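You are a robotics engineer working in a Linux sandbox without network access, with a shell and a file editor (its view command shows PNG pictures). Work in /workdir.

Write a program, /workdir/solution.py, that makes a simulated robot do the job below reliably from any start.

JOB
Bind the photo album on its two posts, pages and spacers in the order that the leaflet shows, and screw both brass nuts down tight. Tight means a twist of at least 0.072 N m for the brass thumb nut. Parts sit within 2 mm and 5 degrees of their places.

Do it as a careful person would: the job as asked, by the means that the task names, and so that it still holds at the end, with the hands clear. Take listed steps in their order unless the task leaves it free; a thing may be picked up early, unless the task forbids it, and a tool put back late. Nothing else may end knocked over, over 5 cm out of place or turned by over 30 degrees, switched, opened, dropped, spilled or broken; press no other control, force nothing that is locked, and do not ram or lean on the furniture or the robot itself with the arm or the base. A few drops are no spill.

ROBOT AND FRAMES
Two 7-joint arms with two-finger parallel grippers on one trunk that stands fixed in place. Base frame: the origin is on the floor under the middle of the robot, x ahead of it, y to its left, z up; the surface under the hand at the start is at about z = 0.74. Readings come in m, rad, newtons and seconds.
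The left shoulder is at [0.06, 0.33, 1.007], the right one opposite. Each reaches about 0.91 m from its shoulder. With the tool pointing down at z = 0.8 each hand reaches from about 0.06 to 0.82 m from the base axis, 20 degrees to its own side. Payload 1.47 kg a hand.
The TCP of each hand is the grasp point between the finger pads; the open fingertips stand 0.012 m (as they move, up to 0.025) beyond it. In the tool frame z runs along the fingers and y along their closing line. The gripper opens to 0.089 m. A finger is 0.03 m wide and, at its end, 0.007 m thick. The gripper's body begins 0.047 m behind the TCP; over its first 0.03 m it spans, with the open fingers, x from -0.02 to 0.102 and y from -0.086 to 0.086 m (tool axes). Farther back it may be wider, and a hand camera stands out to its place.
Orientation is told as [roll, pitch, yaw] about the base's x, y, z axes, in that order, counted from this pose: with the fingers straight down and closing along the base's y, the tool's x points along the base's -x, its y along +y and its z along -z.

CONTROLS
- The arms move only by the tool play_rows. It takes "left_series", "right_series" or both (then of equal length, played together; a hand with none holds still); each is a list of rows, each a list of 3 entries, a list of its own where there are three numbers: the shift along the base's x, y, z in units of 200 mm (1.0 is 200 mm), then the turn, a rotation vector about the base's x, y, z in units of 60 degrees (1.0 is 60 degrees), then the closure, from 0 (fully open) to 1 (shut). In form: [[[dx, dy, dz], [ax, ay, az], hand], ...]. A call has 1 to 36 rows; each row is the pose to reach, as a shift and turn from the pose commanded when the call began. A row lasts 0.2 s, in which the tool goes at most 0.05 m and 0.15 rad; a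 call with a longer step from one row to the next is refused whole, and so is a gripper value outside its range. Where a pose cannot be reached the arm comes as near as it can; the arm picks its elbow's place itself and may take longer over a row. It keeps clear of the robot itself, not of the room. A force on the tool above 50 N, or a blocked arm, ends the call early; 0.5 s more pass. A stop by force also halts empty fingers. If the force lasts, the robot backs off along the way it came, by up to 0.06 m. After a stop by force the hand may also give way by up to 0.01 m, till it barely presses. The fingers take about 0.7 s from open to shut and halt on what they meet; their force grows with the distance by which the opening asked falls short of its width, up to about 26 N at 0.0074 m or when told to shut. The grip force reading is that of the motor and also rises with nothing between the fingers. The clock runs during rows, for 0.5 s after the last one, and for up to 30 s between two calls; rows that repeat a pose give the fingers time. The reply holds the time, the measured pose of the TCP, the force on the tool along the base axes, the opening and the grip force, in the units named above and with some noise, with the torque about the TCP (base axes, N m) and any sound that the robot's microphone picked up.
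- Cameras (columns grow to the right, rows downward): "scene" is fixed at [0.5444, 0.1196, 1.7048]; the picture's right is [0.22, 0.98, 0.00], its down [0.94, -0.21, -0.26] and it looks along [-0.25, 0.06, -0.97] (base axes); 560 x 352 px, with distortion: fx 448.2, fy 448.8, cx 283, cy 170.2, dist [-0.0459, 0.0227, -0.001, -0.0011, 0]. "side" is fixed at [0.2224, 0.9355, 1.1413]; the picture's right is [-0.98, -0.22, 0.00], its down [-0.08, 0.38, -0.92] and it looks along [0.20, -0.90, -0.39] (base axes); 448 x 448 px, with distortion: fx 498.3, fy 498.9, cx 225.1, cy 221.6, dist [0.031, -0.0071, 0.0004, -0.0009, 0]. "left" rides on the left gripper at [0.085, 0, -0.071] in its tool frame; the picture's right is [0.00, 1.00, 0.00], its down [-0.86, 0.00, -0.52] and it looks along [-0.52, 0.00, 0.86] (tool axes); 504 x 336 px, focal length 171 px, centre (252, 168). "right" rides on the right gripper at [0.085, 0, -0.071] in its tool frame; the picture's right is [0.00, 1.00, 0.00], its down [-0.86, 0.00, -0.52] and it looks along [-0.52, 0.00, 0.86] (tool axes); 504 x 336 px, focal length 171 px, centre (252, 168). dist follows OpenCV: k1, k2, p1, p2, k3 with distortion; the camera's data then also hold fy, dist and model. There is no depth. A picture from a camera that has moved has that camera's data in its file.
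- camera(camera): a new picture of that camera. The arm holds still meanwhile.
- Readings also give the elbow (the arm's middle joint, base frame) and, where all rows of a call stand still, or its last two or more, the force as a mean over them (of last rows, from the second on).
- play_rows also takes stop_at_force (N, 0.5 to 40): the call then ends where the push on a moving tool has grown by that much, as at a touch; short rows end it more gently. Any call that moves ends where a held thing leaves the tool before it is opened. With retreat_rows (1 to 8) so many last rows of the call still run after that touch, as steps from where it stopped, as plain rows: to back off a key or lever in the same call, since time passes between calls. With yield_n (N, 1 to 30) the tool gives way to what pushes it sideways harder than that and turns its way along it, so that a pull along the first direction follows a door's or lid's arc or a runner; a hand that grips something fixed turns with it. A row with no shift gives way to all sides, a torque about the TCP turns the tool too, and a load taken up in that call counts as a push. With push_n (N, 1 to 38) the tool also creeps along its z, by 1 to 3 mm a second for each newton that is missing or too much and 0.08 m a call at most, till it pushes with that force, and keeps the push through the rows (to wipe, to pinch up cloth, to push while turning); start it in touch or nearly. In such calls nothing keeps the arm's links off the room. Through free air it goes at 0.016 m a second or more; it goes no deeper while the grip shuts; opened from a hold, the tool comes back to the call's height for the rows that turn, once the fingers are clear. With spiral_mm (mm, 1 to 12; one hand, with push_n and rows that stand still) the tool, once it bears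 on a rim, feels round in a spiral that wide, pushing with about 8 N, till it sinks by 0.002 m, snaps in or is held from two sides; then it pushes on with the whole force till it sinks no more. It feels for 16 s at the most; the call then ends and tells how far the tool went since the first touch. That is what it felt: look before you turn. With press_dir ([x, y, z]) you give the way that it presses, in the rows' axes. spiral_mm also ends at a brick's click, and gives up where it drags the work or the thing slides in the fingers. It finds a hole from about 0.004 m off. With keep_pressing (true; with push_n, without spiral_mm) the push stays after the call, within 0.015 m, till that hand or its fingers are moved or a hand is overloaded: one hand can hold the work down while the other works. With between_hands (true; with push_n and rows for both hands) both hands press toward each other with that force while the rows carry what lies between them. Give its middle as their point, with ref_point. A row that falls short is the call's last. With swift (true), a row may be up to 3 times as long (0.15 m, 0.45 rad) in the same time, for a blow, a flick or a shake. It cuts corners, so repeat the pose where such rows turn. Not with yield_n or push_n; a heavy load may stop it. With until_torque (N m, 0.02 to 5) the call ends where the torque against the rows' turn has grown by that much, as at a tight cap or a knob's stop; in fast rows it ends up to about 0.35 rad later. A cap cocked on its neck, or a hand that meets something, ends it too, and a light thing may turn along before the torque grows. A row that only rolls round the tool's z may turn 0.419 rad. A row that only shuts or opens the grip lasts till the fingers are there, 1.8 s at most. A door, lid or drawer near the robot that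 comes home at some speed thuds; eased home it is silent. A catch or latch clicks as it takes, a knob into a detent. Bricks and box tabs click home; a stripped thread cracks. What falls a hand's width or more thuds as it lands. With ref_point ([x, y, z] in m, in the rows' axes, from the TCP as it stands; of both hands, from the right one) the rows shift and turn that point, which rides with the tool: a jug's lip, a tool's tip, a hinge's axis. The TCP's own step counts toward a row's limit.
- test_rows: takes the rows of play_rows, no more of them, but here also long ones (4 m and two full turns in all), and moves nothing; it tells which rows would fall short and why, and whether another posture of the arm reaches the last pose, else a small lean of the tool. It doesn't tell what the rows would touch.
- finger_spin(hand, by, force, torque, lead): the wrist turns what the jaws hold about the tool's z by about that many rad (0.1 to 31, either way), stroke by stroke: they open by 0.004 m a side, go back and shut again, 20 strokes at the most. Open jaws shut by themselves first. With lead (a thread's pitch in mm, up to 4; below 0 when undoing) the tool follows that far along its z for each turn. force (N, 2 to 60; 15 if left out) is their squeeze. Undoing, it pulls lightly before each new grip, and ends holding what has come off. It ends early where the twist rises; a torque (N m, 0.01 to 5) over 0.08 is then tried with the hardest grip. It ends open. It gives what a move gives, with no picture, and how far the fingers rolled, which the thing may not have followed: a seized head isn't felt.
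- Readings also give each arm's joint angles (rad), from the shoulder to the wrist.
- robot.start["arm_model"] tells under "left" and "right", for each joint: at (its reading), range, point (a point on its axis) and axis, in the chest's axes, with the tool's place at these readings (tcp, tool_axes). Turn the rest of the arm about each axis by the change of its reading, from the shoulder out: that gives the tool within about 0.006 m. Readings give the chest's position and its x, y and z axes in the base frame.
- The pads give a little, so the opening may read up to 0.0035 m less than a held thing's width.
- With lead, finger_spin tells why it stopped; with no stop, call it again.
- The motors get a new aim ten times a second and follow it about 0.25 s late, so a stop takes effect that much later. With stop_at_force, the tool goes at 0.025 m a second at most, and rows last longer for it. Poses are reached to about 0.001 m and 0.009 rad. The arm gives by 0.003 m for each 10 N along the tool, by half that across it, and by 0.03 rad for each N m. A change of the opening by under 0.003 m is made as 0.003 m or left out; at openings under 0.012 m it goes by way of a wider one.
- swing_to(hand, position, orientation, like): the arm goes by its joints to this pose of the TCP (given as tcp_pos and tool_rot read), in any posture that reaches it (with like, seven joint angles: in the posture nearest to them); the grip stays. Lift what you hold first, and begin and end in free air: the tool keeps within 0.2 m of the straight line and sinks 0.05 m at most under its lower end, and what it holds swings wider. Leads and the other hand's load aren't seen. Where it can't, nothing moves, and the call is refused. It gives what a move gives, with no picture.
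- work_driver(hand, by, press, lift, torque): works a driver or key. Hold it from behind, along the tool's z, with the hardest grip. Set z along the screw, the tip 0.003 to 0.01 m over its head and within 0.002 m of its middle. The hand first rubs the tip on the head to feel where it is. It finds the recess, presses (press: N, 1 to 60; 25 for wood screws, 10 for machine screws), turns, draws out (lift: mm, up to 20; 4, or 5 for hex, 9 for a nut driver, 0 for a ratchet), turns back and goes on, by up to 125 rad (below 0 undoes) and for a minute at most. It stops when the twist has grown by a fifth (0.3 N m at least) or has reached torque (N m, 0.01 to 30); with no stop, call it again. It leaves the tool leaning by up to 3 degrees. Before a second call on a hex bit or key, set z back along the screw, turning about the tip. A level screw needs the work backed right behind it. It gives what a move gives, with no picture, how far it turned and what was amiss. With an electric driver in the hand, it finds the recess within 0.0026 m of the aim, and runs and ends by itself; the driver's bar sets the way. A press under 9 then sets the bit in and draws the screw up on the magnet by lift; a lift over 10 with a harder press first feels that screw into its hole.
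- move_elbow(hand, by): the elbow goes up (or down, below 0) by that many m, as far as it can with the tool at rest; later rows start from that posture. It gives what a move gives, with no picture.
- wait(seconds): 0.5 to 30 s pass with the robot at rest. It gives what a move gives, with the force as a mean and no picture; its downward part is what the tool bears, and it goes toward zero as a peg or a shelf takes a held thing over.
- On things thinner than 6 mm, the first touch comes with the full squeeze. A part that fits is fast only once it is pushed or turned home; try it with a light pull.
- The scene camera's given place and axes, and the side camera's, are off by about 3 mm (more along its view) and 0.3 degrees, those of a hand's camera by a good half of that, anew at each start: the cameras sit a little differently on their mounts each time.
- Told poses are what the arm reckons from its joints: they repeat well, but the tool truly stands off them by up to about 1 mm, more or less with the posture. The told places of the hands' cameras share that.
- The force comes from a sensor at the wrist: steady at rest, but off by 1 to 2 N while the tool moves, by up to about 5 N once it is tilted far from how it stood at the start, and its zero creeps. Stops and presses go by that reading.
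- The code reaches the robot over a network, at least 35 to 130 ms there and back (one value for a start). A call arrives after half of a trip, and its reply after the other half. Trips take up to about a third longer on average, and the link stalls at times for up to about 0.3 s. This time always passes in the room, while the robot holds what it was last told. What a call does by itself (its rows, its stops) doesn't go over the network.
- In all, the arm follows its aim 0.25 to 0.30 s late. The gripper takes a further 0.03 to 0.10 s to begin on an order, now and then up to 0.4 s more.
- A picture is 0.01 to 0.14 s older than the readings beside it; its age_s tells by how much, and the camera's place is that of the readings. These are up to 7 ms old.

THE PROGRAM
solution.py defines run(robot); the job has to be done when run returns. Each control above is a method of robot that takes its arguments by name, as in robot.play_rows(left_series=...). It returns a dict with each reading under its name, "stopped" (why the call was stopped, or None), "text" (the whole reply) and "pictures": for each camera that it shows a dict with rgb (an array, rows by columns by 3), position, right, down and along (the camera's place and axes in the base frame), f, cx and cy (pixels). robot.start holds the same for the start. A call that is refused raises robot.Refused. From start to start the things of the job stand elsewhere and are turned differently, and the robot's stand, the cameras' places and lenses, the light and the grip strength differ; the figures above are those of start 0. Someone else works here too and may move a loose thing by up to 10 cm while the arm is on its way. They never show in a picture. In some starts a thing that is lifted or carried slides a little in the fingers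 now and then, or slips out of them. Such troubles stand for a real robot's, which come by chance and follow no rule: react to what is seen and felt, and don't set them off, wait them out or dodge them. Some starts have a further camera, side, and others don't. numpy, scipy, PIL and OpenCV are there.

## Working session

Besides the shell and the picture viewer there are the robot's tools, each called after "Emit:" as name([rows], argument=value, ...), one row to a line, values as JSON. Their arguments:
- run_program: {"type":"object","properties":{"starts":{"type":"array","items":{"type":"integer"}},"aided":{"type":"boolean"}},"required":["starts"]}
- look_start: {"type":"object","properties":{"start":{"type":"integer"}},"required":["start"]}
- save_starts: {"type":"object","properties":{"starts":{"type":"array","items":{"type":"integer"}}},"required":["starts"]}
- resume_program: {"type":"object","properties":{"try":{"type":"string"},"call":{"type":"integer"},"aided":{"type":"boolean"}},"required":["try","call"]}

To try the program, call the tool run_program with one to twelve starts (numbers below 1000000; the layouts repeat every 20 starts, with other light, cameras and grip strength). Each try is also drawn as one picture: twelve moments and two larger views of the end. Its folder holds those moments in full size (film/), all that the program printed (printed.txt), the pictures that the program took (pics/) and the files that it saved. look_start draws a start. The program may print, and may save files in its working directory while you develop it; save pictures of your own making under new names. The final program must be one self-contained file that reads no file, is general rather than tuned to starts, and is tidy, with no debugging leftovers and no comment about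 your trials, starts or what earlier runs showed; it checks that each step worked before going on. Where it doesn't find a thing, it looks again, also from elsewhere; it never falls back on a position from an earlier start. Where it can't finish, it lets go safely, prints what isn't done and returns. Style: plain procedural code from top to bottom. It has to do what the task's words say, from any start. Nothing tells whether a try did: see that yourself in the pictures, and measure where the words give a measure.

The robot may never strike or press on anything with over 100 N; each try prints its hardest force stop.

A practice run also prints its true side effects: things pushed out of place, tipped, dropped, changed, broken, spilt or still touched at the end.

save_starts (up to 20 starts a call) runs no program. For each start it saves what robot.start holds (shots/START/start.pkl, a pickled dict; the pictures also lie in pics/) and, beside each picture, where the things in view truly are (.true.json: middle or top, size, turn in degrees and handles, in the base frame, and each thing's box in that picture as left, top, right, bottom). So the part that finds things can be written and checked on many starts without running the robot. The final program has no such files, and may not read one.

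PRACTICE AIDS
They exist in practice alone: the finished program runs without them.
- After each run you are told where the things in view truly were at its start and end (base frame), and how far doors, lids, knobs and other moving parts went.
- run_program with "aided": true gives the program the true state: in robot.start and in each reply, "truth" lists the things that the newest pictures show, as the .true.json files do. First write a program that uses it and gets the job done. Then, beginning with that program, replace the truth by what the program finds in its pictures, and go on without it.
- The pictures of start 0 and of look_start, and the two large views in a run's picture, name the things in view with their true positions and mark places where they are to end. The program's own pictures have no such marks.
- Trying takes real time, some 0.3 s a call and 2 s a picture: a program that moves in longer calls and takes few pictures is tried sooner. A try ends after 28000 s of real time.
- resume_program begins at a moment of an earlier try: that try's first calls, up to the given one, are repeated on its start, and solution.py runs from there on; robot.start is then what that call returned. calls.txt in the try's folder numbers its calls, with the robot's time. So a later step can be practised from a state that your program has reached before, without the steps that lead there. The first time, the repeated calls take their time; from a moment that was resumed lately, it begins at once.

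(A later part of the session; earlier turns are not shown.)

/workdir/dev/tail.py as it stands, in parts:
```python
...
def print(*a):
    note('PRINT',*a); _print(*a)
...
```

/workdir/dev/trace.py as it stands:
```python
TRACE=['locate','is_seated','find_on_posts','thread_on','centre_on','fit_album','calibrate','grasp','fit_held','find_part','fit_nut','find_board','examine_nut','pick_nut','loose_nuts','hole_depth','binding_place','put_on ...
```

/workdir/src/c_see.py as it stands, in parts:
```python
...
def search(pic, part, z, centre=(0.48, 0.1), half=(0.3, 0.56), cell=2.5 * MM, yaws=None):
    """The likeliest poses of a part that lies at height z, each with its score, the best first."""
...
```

Emit:
run_program(starts=[53,64,65,66,67,68,69,70,71,72,73,74], aided=true)

```text
start 53: the program ran to its end; ended at 131 s after 94 calls; force stops 0; side effects: none; picture: runs/044_start53/film.png
truly, at the start (base frame, m): album back middle [0.413, 0.068, 0.76], turned -91.0 degrees; lake page middle [0.553, 0.23, 0.759], turned -90.0 degrees; spacer strip middle [0.58, -0.075, 0.757], turned -90.0 degrees; poppies page middle [0.417, 0.34, 0.759], turned -90.0 degrees; spacer strip middle [0.525, -0.075, 0.757], turned -90.0 degrees; sunset page middle [0.553, 0.34, 0.759], turned -90.0 degrees; spacer strip middle [0.47, -0.075, 0.757], turned -90.0 degrees; daisies page middle [0.417, 0.23, 0.759], turned -90.0 degrees; album cover middle [0.535, -0.19, 0.756], turned -90.0 degrees; brass thumb nut middle [0.353, -0.032, 0.754], turned -152.0 degrees; brass thumb nut middle [0.36, -0.166, 0.754], turned -66.0 degrees; album cover board middle [0.49, -0.135, 0.748], turned -90.0 degrees; album page board middle [0.49, 0.285, 0.748],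 turned -90.0 degrees; cardboard base middle [0.491, -0.344, 0.745], turned 85.0 degrees; photo album leaflet middle [0.777, 0.153, 0.873], turned -85.0 degrees
truly, at the end (base frame, m): album back middle [0.413, 0.068, 0.76], turned -91.0 degrees; lake page middle [0.553, 0.23, 0.759], turned -90.0 degrees; spacer strip middle [0.58, -0.075, 0.757], turned -90.0 degrees; poppies page middle [0.417, 0.34, 0.759], turned -90.0 degrees; spacer strip middle [0.525, -0.075, 0.757], turned -90.0 degrees; sunset page middle [0.553, 0.34, 0.759], turned -90.0 degrees; spacer strip middle [0.47, -0.075, 0.757], turned -90.0 degrees; daisies page middle [0.417, 0.23, 0.759], turned -90.0 degrees; album cover middle [0.535, -0.19, 0.756], turned -90.0 degrees; brass thumb nut middle [0.353, -0.032, 0.754], turned -152.0 degrees; brass thumb nut middle [0.36, -0.166, 0.754], turned -66.0 degrees; album cover board middle [0.49, -0.135, 0.748], turned -90.0 degrees; album page board middle [0.49, 0.285, 0.748], turned -90.0 degrees; cardboard base middle [0.491, -0.344, 0.745], turned 85.0 degrees
surveys 2 []
clock 131 cpu 18 pics 30

start 64: the program ran to its end; ended at 133 s after 97 calls; force stops 0; side effects: none; picture: runs/044_start64/film.png
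truly, at the start (base frame, m): album back middle [0.567, 0.129, 0.76], turned -54.0 degrees; lake page middle [0.603, 0.28, 0.759], turned -90.0 degrees; spacer strip middle [0.644, -0.026, 0.757], turned -91.0 degrees; poppies page middle [0.467, 0.39, 0.759], turned -90.0 degrees; spacer strip middle [0.589, -0.026, 0.757], turned -91.0 degrees; sunset page middle [0.603, 0.39, 0.759], turned -90.0 degrees; spacer strip middle [0.534, -0.025, 0.757], turned -91.0 degrees; daisies page middle [0.467, 0.28, 0.759], turned -90.0 degrees; album cover middle [0.598, -0.141, 0.756], turned -91.0 degrees; brass thumb nut middle [0.403, -0.121, 0.747], turned -81.0 degrees; brass thumb nut middle [0.475, -0.07, 0.754], turned -179.0 degrees; album cover board middle [0.554, -0.086, 0.748], turned -91.0 degrees; cardboard base middle [0.55, -0.3, 0.745], turned 95.0 degrees; album page board middle [0.54, 0.335, 0.748], turned -90.0 degrees
truly, at the end (base frame, m): album back middle [0.567, 0.129, 0.76], turned -54.0 degrees; lake page middle [0.603, 0.28, 0.759], turned -90.0 degrees; spacer strip middle [0.644, -0.026, 0.757], turned -91.0 degrees; poppies page middle [0.467, 0.39, 0.759], turned -90.0 degrees; spacer strip middle [0.589, -0.026, 0.757], turned -91.0 degrees; sunset page middle [0.603, 0.39, 0.759], turned -90.0 degrees; spacer strip middle [0.534, -0.025, 0.757], turned -91.0 degrees; daisies page middle [0.467, 0.28, 0.759], turned -90.0 degrees; album cover middle [0.598, -0.141, 0.756], turned -91.0 degrees; brass thumb nut middle [0.403, -0.121, 0.747], turned -81.0 degrees; brass thumb nut middle [0.475, -0.07, 0.754], turned -179.0 degrees; album cover board middle [0.554, -0.086, 0.748], turned -91.0 degrees; cardboard base middle [0.55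, -0.3, 0.745], turned 95.0 degrees; album page board middle [0.54, 0.335, 0.748], turned -90.0 degrees; photo album leaflet middle [0.855, 0.218, 0.873], turned -103.0 degrees
surveys 2 []
clock 132 cpu 17 pics 32

start 65: the program ran to its end; ended at 135 s after 97 calls; force stops 0; side effects: none; picture: runs/044_start65/film.png
truly, at the start (base frame, m): album back middle [0.45, 0.171, 0.76], turned 42.0 degrees; lake page middle [0.503, 0.33, 0.759], turned -90.0 degrees; spacer strip middle [0.535, 0.023, 0.757], turned -89.0 degrees; poppies page middle [0.367, 0.44, 0.759], turned -90.0 degrees; spacer strip middle [0.48, 0.022, 0.757], turned -89.0 degrees; sunset page middle [0.503, 0.44, 0.759], turned -90.0 degrees; spacer strip middle [0.425, 0.021, 0.757], turned -89.0 degrees; daisies page middle [0.367, 0.33, 0.759], turned -90.0 degrees; album cover middle [0.491, -0.093, 0.756], turned -89.0 degrees; brass thumb nut middle [0.314, 0.024, 0.754], turned -80.0 degrees; brass thumb nut middle [0.361, -0.16, 0.754], turned -138.0 degrees; album cover board middle [0.446, -0.039, 0.748], turned -89.0 degrees; cardboard base middle [0.488, -0.25, 0.745], turned 89.0 degrees; album page board middle [0.44, 0.385, 0.748], turned -90.0 degrees; photo album leaflet middle [0.757, 0.08, 0.873], turned -105.0 degrees
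truly, at the end (base frame, m): album back middle [0.45, 0.171, 0.76], turned 42.0 degrees; lake page middle [0.503, 0.33, 0.759], turned -90.0 degrees; spacer strip middle [0.535, 0.023, 0.757], turned -89.0 degrees; poppies page middle [0.367, 0.44, 0.759], turned -90.0 degrees; spacer strip middle [0.48, 0.022, 0.757], turned -89.0 degrees; sunset page middle [0.503, 0.44, 0.759], turned -90.0 degrees; spacer strip middle [0.425, 0.021, 0.757], turned -89.0 degrees; daisies page middle [0.367, 0.33, 0.759], turned -90.0 degrees; album cover middle [0.491, -0.093, 0.756], turned -89.0 degrees; brass thumb nut middle [0.314, 0.024, 0.754], turned -80.0 degrees; brass thumb nut middle [0.361, -0.16, 0.754], turned -138.0 degrees; album cover board middle [0.446, -0.039, 0.748], turned -89.0 degrees; album page board middle [0.44, 0.385, 0.748], turned -90.0 degrees; cardboard base middle [0.488, -0.25, 0.745], turned 89.0 degrees; photo album leaflet middle [0.757, 0.08, 0.873], turned -105.0 degrees
surveys 2 []
clock 134 cpu 17 pics 31

start 66: the program ran to its end; ended at 126 s after 94 calls; force stops 0; side effects: none; picture: runs/044_start66/film.png
truly, at the start (base frame, m): album back middle [0.382, 0.179, 0.76], turned -123.0 degrees; lake page middle [0.453, 0.33, 0.759], turned -90.0 degrees; spacer strip middle [0.48, 0.025, 0.757], turned -90.0 degrees; poppies page middle [0.317, 0.44, 0.759], turned -90.0 degrees; spacer strip middle [0.425, 0.025, 0.757], turned -90.0 degrees; sunset page middle [0.453, 0.44, 0.759], turned -90.0 degrees; spacer strip middle [0.37, 0.025, 0.757], turned -90.0 degrees; daisies page middle [0.317, 0.33, 0.759], turned -90.0 degrees; album cover middle [0.435, -0.09, 0.756], turned -90.0 degrees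; brass thumb nut middle [0.339, 0.012, 0.754], turned 92.0 degrees; brass thumb nut middle [0.308, -0.039, 0.754], turned -5.0 degrees; album cover board middle [0.39, -0.035, 0.748], turned -90.0 degrees; cardboard base middle [0.451, -0.241, 0.745], turned 87.0 degrees; album page board middle [0.39, 0.385, 0.748], turned -90.0 degrees; photo album leaflet middle [0.712, 0.139, 0.873], turned -81.0 degrees
truly, at the end (base frame, m): album back middle [0.382, 0.179, 0.76], turned -123.0 degrees; lake page middle [0.453, 0.33, 0.759], turned -90.0 degrees; spacer strip middle [0.48, 0.025, 0.757], turned -90.0 degrees; poppies page middle [0.317, 0.44, 0.759], turned -90.0 degrees; spacer strip middle [0.425, 0.025, 0.757], turned -90.0 degrees; sunset page middle [0.453, 0.44, 0.759], turned -90.0 degrees; spacer strip middle [0.37, 0.025, 0.757], turned -90.0 degrees; daisies page middle [0.317, 0.33, 0.759], turned -90.0 degrees; album cover middle [0.435, -0.09, 0.756], turned -90.0 degrees; brass thumb nut middle [0.339, 0.012, 0.754], turned 92.0 degrees; brass thumb nut middle [0.308, -0.039, 0.754], turned -5.0 degrees; album cover board middle [0.39, -0.035, 0.748], turned -90.0 degrees; album page board middle [0.39, 0.385, 0.748], turned -90.0 degrees; cardboard base middle [0.451, -0.241, 0.745], turned 87.0 degrees; photo album leaflet middle [0.712, 0.139, 0.873], turned -81.0 degrees
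surveys 2 []
clock 126 cpu 18 pics 30

start 67: the program ran to its end; ended at 134 s after 101 calls; force stops 0; side effects: none; picture: runs/044_start67/film.png
truly, at the start (base frame, m): album back middle [0.442, 0.12, 0.76], turned -83.0 degrees; lake page middle [0.553, 0.28, 0.759], turned -90.0 degrees; spacer strip middle [0.578, -0.021, 0.757], turned -87.0 degrees; poppies page middle [0.417, 0.39, 0.759], turned -90.0 degrees; spacer strip middle [0.523, -0.024, 0.757], turned -87.0 degrees; sunset page middle [0.553, 0.39, 0.759], turned -90.0 degrees; spacer strip middle [0.468, -0.027, 0.757], turned -87.0 degrees; daisies page middle [0.417, 0.28, 0.759], turned -90.0 degrees; album cover middle [0.539, -0.138, 0.756], turned -87.0 degrees; brass thumb nut middle [0.536, -0.083, 0.754], turned 169.0 degrees; brass thumb nut middle [0.432, -0.174, 0.754], turned -129.0 degrees; album cover board middle [0.491, -0.086, 0.748], turned -87.0 degrees; cardboard base middle [0.44, -0.296, 0.745], turned 90.0 degrees; album page board middle [0.49, 0.335, 0.748], turned -90.0 degrees; photo album leaflet middle [0.776, 0.136, 0.873], turned -89.0 degrees
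truly, at the end (base frame, m): album back middle [0.442, 0.12, 0.76], turned -83.0 degrees; lake page middle [0.553, 0.28, 0.759], turned -90.0 degrees; spacer strip middle [0.578, -0.021, 0.757], turned -87.0 degrees; poppies page middle [0.417, 0.39, 0.759], turned -90.0 degrees; spacer strip middle [0.523, -0.024, 0.757], turned -87.0 degrees; sunset page middle [0.553, 0.39, 0.759], turned -90.0 degrees; spacer strip middle [0.468, -0.027, 0.757], turned -87.0 degrees; daisies page middle [0.417, 0.28, 0.759], turned -90.0 degrees; album cover middle [0.539, -0.138, 0.756], turned -87.0 degrees; brass thumb nut middle [0.536, -0.083, 0.754], turned 169.0 degrees; brass thumb nut middle [0.458, -0.098, 0.754], turned -118.0 degrees; album cover board middle [0.491, -0.086, 0.748], turned -87.0 degrees; cardboard base middle [0.44, -0.296, 0.745], turned 90.0 degrees; album page board middle [0.49, 0.335, 0.748], turned -90.0 degrees; photo album leaflet middle [0.776, 0.136, 0.873], turned -89.0 degrees
surveys 2 []
clock 134 cpu 18 pics 34

start 68: the program ran to its end; ended at 128 s after 94 calls; force stops 0; side effects: none; picture: runs/044_start68/film.png
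truly, at the start (base frame, m): album back middle [0.535, 0.196, 0.76], turned -98.0 degrees; lake page middle [0.553, 0.33, 0.759], turned -90.0 degrees; spacer strip middle [0.58, 0.025, 0.757], turned -90.0 degrees; poppies page middle [0.417, 0.44, 0.759], turned -90.0 degrees; spacer strip middle [0.525, 0.025, 0.757], turned -90.0 degrees; sunset page middle [0.553, 0.44, 0.759], turned -90.0 degrees; spacer strip middle [0.47, 0.025, 0.757], turned -90.0 degrees; daisies page middle [0.417, 0.33, 0.759], turned -90.0 degrees; album cover middle [0.535, -0.09, 0.756], turned -90.0 degrees; brass thumb nut middle [0.487, -0.033, 0.754], turned 131.0 degrees; brass thumb nut middle [0.378, -0.158, 0.754], turned -140.0 degrees; album cover board middle [0.49, -0.035, 0.748], turned -90.0 degrees; album page board middle [0.49, 0.385, 0.748], turned -90.0 degrees; cardboard base middle [0.532, -0.249, 0.745], turned 84.0 degrees; photo album leaflet middle [0.784, 0.092, 0.873], turned -94.0 degrees
truly, at the end (base frame, m): album back middle [0.535, 0.196, 0.76], turned -98.0 degrees; lake page middle [0.553, 0.33, 0.759], turned -90.0 degrees; spacer strip middle [0.58, 0.025, 0.757], turned -90.0 degrees; poppies page middle [0.417, 0.44, 0.759], turned -90.0 degrees; spacer strip middle [0.525, 0.025, 0.757], turned -90.0 degrees; sunset page middle [0.553, 0.44, 0.759], turned -90.0 degrees; spacer strip middle [0.47, 0.025, 0.757], turned -90.0 degrees; daisies page middle [0.417, 0.33, 0.759], turned -90.0 degrees; album cover middle [0.535, -0.09, 0.756], turned -90.0 degrees; brass thumb nut middle [0.487, -0.033, 0.754], turned 131.0 degrees; brass thumb nut middle [0.378, -0.158, 0.754], turned -140.0 degrees; album cover board middle [0.49, -0.035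, 0.748], turned -90.0 degrees; album page board middle [0.49, 0.385, 0.748], turned -90.0 degrees; cardboard base middle [0.532, -0.249, 0.745], turned 84.0 degrees; photo album leaflet middle [0.784, 0.092, 0.873], turned -94.0 degrees
surveys 2 []
clock 128 cpu 17 pics 30

start 69: the program ran to its end; ended at 128 s after 93 calls; force stops 0; side effects: none; picture: runs/044_start69/film.png
truly, at the start (base frame, m): album back middle [0.48, 0.055, 0.76], turned 80.0 degrees; lake page middle [0.503, 0.23, 0.759], turned -90.0 degrees; spacer strip middle [0.53, -0.075, 0.757], turned -90.0 degrees; poppies page middle [0.367, 0.34, 0.759], turned -90.0 degrees; spacer strip middle [0.475, -0.075, 0.757], turned -90.0 degrees; sunset page middle [0.503, 0.34, 0.759], turned -90.0 degrees; spacer strip middle [0.42, -0.075, 0.757], turned -90.0 degrees; daisies page middle [0.367, 0.23, 0.759], turned -90.0 degrees; album cover middle [0.485, -0.19, 0.756], turned -90.0 degrees; brass thumb nut middle [0.328, -0.095, 0.754], turned 142.0 degrees; brass thumb nut middle [0.379, -0.282, 0.746], turned -167.0 degrees; album page board middle [0.44, 0.285, 0.748], turned -90.0 degrees; cardboard base middle [0.447, -0.348, 0.745], turned 93.0 degrees; photo album leaflet middle [0.72, 0.016, 0.873], turned -89.0 degrees; album cover board middle [0.44, -0.135, 0.748], turned -90.0 degrees
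truly, at the end (base frame, m): album back middle [0.48, 0.055, 0.76], turned 80.0 degrees; lake page middle [0.503, 0.23, 0.759], turned -90.0 degrees; spacer strip middle [0.53, -0.075, 0.757], turned -90.0 degrees; poppies page middle [0.367, 0.34, 0.759], turned -90.0 degrees; spacer strip middle [0.475, -0.075, 0.757], turned -90.0 degrees; sunset page middle [0.503, 0.34, 0.759], turned -90.0 degrees; spacer strip middle [0.42, -0.075, 0.757], turned -90.0 degrees; daisies page middle [0.367, 0.23, 0.759], turned -90.0 degrees; album cover middle [0.485, -0.19, 0.756], turned -90.0 degrees; brass thumb nut middle [0.328, -0.095, 0.754], turned 142.0 degrees; brass thumb nut middle [0.379, -0.282, 0.746], turned -167.0 degrees; cardboard base middle [0.447, -0.348, 0.745], turned 93.0 degrees; album cover board middle [0.44, -0.135, 0.748], turned -90.0 degrees; album page board middle [0.44, 0.285, 0.748], turned -90.0 degrees; photo album leaflet middle [0.72, 0.016, 0.873], turned -89.0 degrees
surveys 2 []
clock 128 cpu 18 pics 31

start 70: the program ran to its end; ended at 138 s after 101 calls; force stops 0; side effects: none; picture: runs/044_start70/film.png
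truly, at the start (base frame, m): album back middle [0.379, 0.067, 0.76], turned -118.0 degrees; lake page middle [0.529, 0.237, 0.759], turned -87.0 degrees; spacer strip middle [0.53, -0.075, 0.757], turned -90.0 degrees; poppies page middle [0.388, 0.34, 0.759], turned -87.0 degrees; spacer strip middle [0.475, -0.075, 0.757], turned -90.0 degrees; sunset page middle [0.524, 0.347, 0.759], turned -87.0 degrees; spacer strip middle [0.42, -0.075, 0.757], turned -90.0 degrees; daisies page middle [0.393, 0.23, 0.759], turned -87.0 degrees; album cover middle [0.485, -0.19, 0.756], turned -90.0 degrees; brass thumb nut middle [0.305, -0.252, 0.754], turned -122.0 degrees; brass thumb nut middle [0.563, 0.001, 0.747], turned 7.0 degrees; album cover board middle [0.44, -0.135, 0.748], turned -90.0 degrees; cardboard base middle [0.461, -0.343, 0.745], turned 90.0 degrees; album page board middle [0.463, 0.289, 0.748], turned -87.0 degrees; photo album leaflet middle [0.745, 0.147, 0.873], turned -97.0 degrees
truly, at the end (base frame, m): album back middle [0.379, 0.067, 0.76], turned -118.0 degrees; lake page middle [0.529, 0.237, 0.759], turned -87.0 degrees; spacer strip middle [0.53, -0.075, 0.757], turned -90.0 degrees; poppies page middle [0.388, 0.34, 0.759], turned -87.0 degrees; spacer strip middle [0.475, -0.075, 0.757], turned -90.0 degrees; sunset page middle [0.524, 0.347, 0.759], turned -87.0 degrees; spacer strip middle [0.42, -0.075, 0.757], turned -90.0 degrees; daisies page middle [0.393, 0.23, 0.759], turned -87.0 degrees; album cover middle [0.485, -0.19, 0.756], turned -90.0 degrees; brass thumb nut middle [0.305, -0.252, 0.754], turned -122.0 degrees; brass thumb nut middle [0.563, 0.001, 0.747], turned 7.0 degrees; cardboard base middle [0.461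, -0.343, 0.745], turned 90.0 degrees; album cover board middle [0.44, -0.135, 0.748], turned -90.0 degrees; album page board middle [0.463, 0.289, 0.748], turned -87.0 degrees
surveys 2 []
clock 138 cpu 17 pics 32

start 71: the program ran to its end; ended at 143 s after 97 calls; force stops 0; side effects: none; picture: runs/044_start71/film.png
truly, at the start (base frame, m): album back middle [0.548, 0.169, 0.76], turned 151.0 degrees; lake page middle [0.553, 0.33, 0.759], turned -90.0 degrees; spacer strip middle [0.58, 0.025, 0.757], turned -90.0 degrees; poppies page middle [0.417, 0.44, 0.759], turned -90.0 degrees; spacer strip middle [0.525, 0.025, 0.757], turned -90.0 degrees; sunset page middle [0.553, 0.44, 0.759], turned -90.0 degrees; spacer strip middle [0.47, 0.025, 0.757], turned -90.0 degrees; daisies page middle [0.417, 0.33, 0.759], turned -90.0 degrees; album cover middle [0.535, -0.09, 0.756], turned -90.0 degrees; brass thumb nut middle [0.43, -0.126, 0.754], turned 15.0 degrees; brass thumb nut middle [0.352, 0.098, 0.746], turned 16.0 degrees; album page board middle [0.49, 0.385, 0.748], turned -90.0 degrees; cardboard base middle [0.475, -0.245, 0.745], turned 94.0 degrees; album cover board middle [0.49, -0.035, 0.748], turned -90.0 degrees; photo album leaflet middle [0.815, 0.174, 0.873], turned -107.0 degrees
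truly, at the end (base frame, m): album back middle [0.548, 0.169, 0.76], turned 151.0 degrees; lake page middle [0.553, 0.33, 0.759], turned -90.0 degrees; spacer strip middle [0.58, 0.025, 0.757], turned -90.0 degrees; poppies page middle [0.417, 0.44, 0.759], turned -90.0 degrees; spacer strip middle [0.525, 0.025, 0.757], turned -90.0 degrees; sunset page middle [0.553, 0.44, 0.759], turned -90.0 degrees; spacer strip middle [0.47, 0.025, 0.757], turned -90.0 degrees; daisies page middle [0.417, 0.33, 0.759], turned -90.0 degrees; album cover middle [0.535, -0.09, 0.756], turned -90.0 degrees; brass thumb nut middle [0.43, -0.126, 0.754], turned 15.0 degrees; brass thumb nut middle [0.352, 0.098, 0.746], turned 16.0 degrees; album cover board middle [0.49, -0.035, 0.748], turned -90.0 degrees; album page board middle [0.49, 0.385, 0.748], turned -90.0 degrees; cardboard base middle [0.475, -0.245, 0.745], turned 94.0 degrees
surveys 2 []
clock 143 cpu 18 pics 31

start 72: the program ran to its end; ended at 136 s after 99 calls; force stops 0; side effects: none; picture: runs/044_start72/film.png
truly, at the start (base frame, m): album back middle [0.56, 0.223, 0.76], turned 62.0 degrees; lake page middle [0.603, 0.38, 0.759], turned -90.0 degrees; spacer strip middle [0.625, 0.076, 0.757], turned -87.0 degrees; poppies page middle [0.467, 0.49, 0.759], turned -90.0 degrees; spacer strip middle [0.57, 0.073, 0.757], turned -87.0 degrees; sunset page middle [0.603, 0.49, 0.759], turned -90.0 degrees; spacer strip middle [0.515, 0.07, 0.757], turned -87.0 degrees; daisies page middle [0.467, 0.38, 0.759], turned -90.0 degrees; album cover middle [0.586, -0.041, 0.756], turned -87.0 degrees; brass thumb nut middle [0.576, -0.107, 0.754], turned 64.0 degrees; brass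 thumb nut middle [0.463, 0.021, 0.754], turned 135.0 degrees; cardboard base middle [0.538, -0.196, 0.745], turned 93.0 degrees; album cover board middle [0.538, 0.011, 0.748], turned -87.0 degrees; album page board middle [0.54, 0.435, 0.748], turned -90.0 degrees
truly, at the end (base frame, m): album back middle [0.56, 0.223, 0.76], turned 62.0 degrees; lake page middle [0.603, 0.38, 0.759], turned -90.0 degrees; spacer strip middle [0.625, 0.076, 0.757], turned -87.0 degrees; poppies page middle [0.467, 0.49, 0.759], turned -90.0 degrees; spacer strip middle [0.57, 0.073, 0.757], turned -87.0 degrees; sunset page middle [0.603, 0.49, 0.759], turned -90.0 degrees; spacer strip middle [0.515, 0.07, 0.757], turned -87.0 degrees; daisies page middle [0.467, 0.38, 0.759], turned -90.0 degrees; album cover middle [0.586, -0.041, 0.756], turned -87.0 degrees; brass thumb nut middle [0.576, -0.107, 0.754], turned 64.0 degrees; brass thumb nut middle [0.463, 0.021, 0.754], turned 135.0 degrees; album cover board middle [0.538, 0.011, 0.748], turned -87.0 degrees; album page board middle [0.54, 0.435, 0.748], turned -90.0 degrees; cardboard base middle [0.538, -0.196, 0.745], turned 93.0 degrees; photo album leaflet middle [0.819, 0.135, 0.873], turned -87.0 degrees
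surveys 2 []
clock 136 cpu 18 pics 31

start 73: the program ran to its end; ended at 128 s after 90 calls; force stops 0; side effects: none; picture: runs/044_start73/film.png
truly, at the start (base frame, m): album back middle [0.413, 0.068, 0.76], turned -91.0 degrees; lake page middle [0.553, 0.23, 0.759], turned -90.0 degrees; spacer strip middle [0.58, -0.075, 0.757], turned -90.0 degrees; poppies page middle [0.417, 0.34, 0.759], turned -90.0 degrees; spacer strip middle [0.525, -0.075, 0.757], turned -90.0 degrees; sunset page middle [0.553, 0.34, 0.759], turned -90.0 degrees; spacer strip middle [0.47, -0.075, 0.757], turned -90.0 degrees; daisies page middle [0.417, 0.23, 0.759], turned -90.0 degrees; album cover middle [0.535, -0.19, 0.756], turned -90.0 degrees; brass thumb nut middle [0.353, -0.032, 0.754], turned -152.0 degrees; brass thumb nut middle [0.36, -0.166, 0.754], turned -66.0 degrees; cardboard base middle [0.491, -0.344, 0.745], turned 85.0 degrees; album cover board middle [0.49, -0.135, 0.748], turned -90.0 degrees; album page board middle [0.49, 0.285, 0.748], turned -90.0 degrees
truly, at the end (base frame, m): album back middle [0.413, 0.068, 0.76], turned -91.0 degrees; lake page middle [0.553, 0.23, 0.759], turned -90.0 degrees; spacer strip middle [0.58, -0.075, 0.757], turned -90.0 degrees; poppies page middle [0.417, 0.34, 0.759], turned -90.0 degrees; spacer strip middle [0.525, -0.075, 0.757], turned -90.0 degrees; sunset page middle [0.553, 0.34, 0.759], turned -90.0 degrees; spacer strip middle [0.47, -0.075, 0.757], turned -90.0 degrees; daisies page middle [0.417, 0.23, 0.759], turned -90.0 degrees; album cover middle [0.535, -0.19, 0.756], turned -90.0 degrees; brass thumb nut middle [0.353, -0.032, 0.754], turned -152.0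 degrees; brass thumb nut middle [0.36, -0.166, 0.754], turned -66.0 degrees; album cover board middle [0.49, -0.135, 0.748], turned -90.0 degrees; album page board middle [0.49, 0.285, 0.748], turned -90.0 degrees; cardboard base middle [0.491, -0.344, 0.745], turned 85.0 degrees
surveys 2 []
clock 128 cpu 18 pics 30

start 74: the program ran to its end; ended at 126 s after 96 calls; force stops 0; side effects: none; picture: runs/044_start74/film.png
truly, at the start (base frame, m): album back middle [0.423, 0.038, 0.76], turned 114.0 degrees; lake page middle [0.503, 0.18, 0.759], turned -90.0 degrees; spacer strip middle [0.53, -0.125, 0.757], turned -90.0 degrees; poppies page middle [0.367, 0.29, 0.759], turned -90.0 degrees; spacer strip middle [0.475, -0.125, 0.757], turned -90.0 degrees; sunset page middle [0.503, 0.29, 0.759], turned -90.0 degrees; spacer strip middle [0.42, -0.125, 0.757], turned -90.0 degrees; daisies page middle [0.367, 0.18, 0.759], turned -90.0 degrees; album cover middle [0.485, -0.24, 0.756], turned -90.0 degrees; brass thumb nut middle [0.29, -0.208, 0.746], turned -121.0 degrees; brass thumb nut middle [0.293, -0.297, 0.746], turned 26.0 degrees; cardboard base middle [0.454, -0.4, 0.745], turned 89.0 degrees; album cover board middle [0.44, -0.185, 0.748], turned -90.0 degrees; album page board middle [0.44, 0.235, 0.748], turned -90.0 degrees
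truly, at the end (base frame, m): album back middle [0.423, 0.038, 0.76], turned 114.0 degrees; lake page middle [0.503, 0.18, 0.759], turned -90.0 degrees; spacer strip middle [0.53, -0.125, 0.757], turned -90.0 degrees; poppies page middle [0.367, 0.29, 0.759], turned -90.0 degrees; spacer strip middle [0.475, -0.125, 0.757], turned -90.0 degrees; sunset page middle [0.503, 0.29, 0.759], turned -90.0 degrees; spacer strip middle [0.42, -0.125, 0.757], turned -90.0 degrees; daisies page middle [0.367, 0.18, 0.759], turned -90.0 degrees; album cover middle [0.485, -0.24, 0.756], turned -90.0 degrees; brass thumb nut middle [0.29, -0.208, 0.746], turned -121.0 degrees; brass thumb nut middle [0.293, -0.297, 0.746], turned 26.0 degrees; album cover board middle [0.44, -0.185, 0.748], turned -90.0 degrees; album page board middle [0.44, 0.235, 0.748], turned -90.0 degrees; cardboard base middle [0.454, -0.4, 0.745], turned 89.0 degrees
surveys 3 []
clock 126 cpu 18 pics 34
```

```bash
cd /workdir && python3 - <<'EOF'
import re,glob,numpy as np
D={k:[] for k in('album','find','droop','seat_share','seat_col','hole','nutfit','held')}
for f in sorted(glob.glob('runs/0[34]*_start*/log.txt')):
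    r=f.split('/')[1]
    if int(r[:3])<32 or 36<=int(r[:3])<=40: continue
    L=open(f).read().split('\n')
    for i,l in enumerate(L):
        if l.startswith('# fit_album'): D['album'].append((float(re.search(r', ([0-9.e-]+)\)',l).group(1)),r,i))
        if l.startswith('# find_part') and 'None' not in l: D['find'].append((float(L[i-1].split()[-1]),r,i))
        if l.startswith('# droop'): D['droop'].append((float(l.split()[-1]),r,i))
        if l.startswith('# seated') and 'None' not in L[i+1]:
            m=re.search(r'lean [0-9.]+ ([0-9.e-]+) ([0-9.e-]+)',l); D['seat_share'].append((round(float(m.group(1)),2),r,l.split()[2])); D['seat_col'].append((round(float(m.group(2)),2),r,l.split()[2]))
        if l.startswith('# hole_depth'): D['hole'].append((float(l.split('-> ')[1].split()[0]),r,i))
        if l.startswith('# fits'): D['nutfit'].append((float(re.search(r'\(([0-9.]+)\)?,',l).group(1)),r,i))
for k,v in D.items():
    if not v: continue
    v.sort(); x=[a[0] for a in v]
    print(k,len(v),np.percentile(x,[1,5,50]).round(2),[(round(a[0],2),)+a[1:] for a in v[:6]] if k not in('droop','hole') else '')
print(np.unique(np.round([a[0] for a in D['droop']],2),return_counts=True))
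print(np.histogram([a[0] for a in D['hole']],bins=np.arange(-0.3,0.8,0.05)))
EOF
```

```text
Traceback (most recent call last):
  File "<stdin>", line 9, in <module>
ValueError: could not convert string to float: 'PIC5'
```

```bash
cd /workdir && cat build.sh && ./build.sh final && wc -l solution.py && grep -nE "note\(|_show|true_poses|truth|open\(" solution.py; awk 'length>120' solution.py; python3 -c "import ast;ast.parse(open('solution.py').read())"; ls
```

```text
#!/bin/bash
# usage: build.sh [final | extra dev file]
cd /workdir
if [ "$1" = final ]; then cat src/[a-z]_*.py | grep -vE '^\s*note\(' > solution.py
else ( cat src/[a-z]_*.py; for f in "$@"; do cat $f; done; cat dev/trace.py dev/tail.py ) > solution.py; fi
python3 -m py_compile solution.py && wc -l solution.py
1603 solution.py
1603 solution.py
__pycache__
build.sh
dev
pics
runs
shots
solution.py
src
start0
tmp
```

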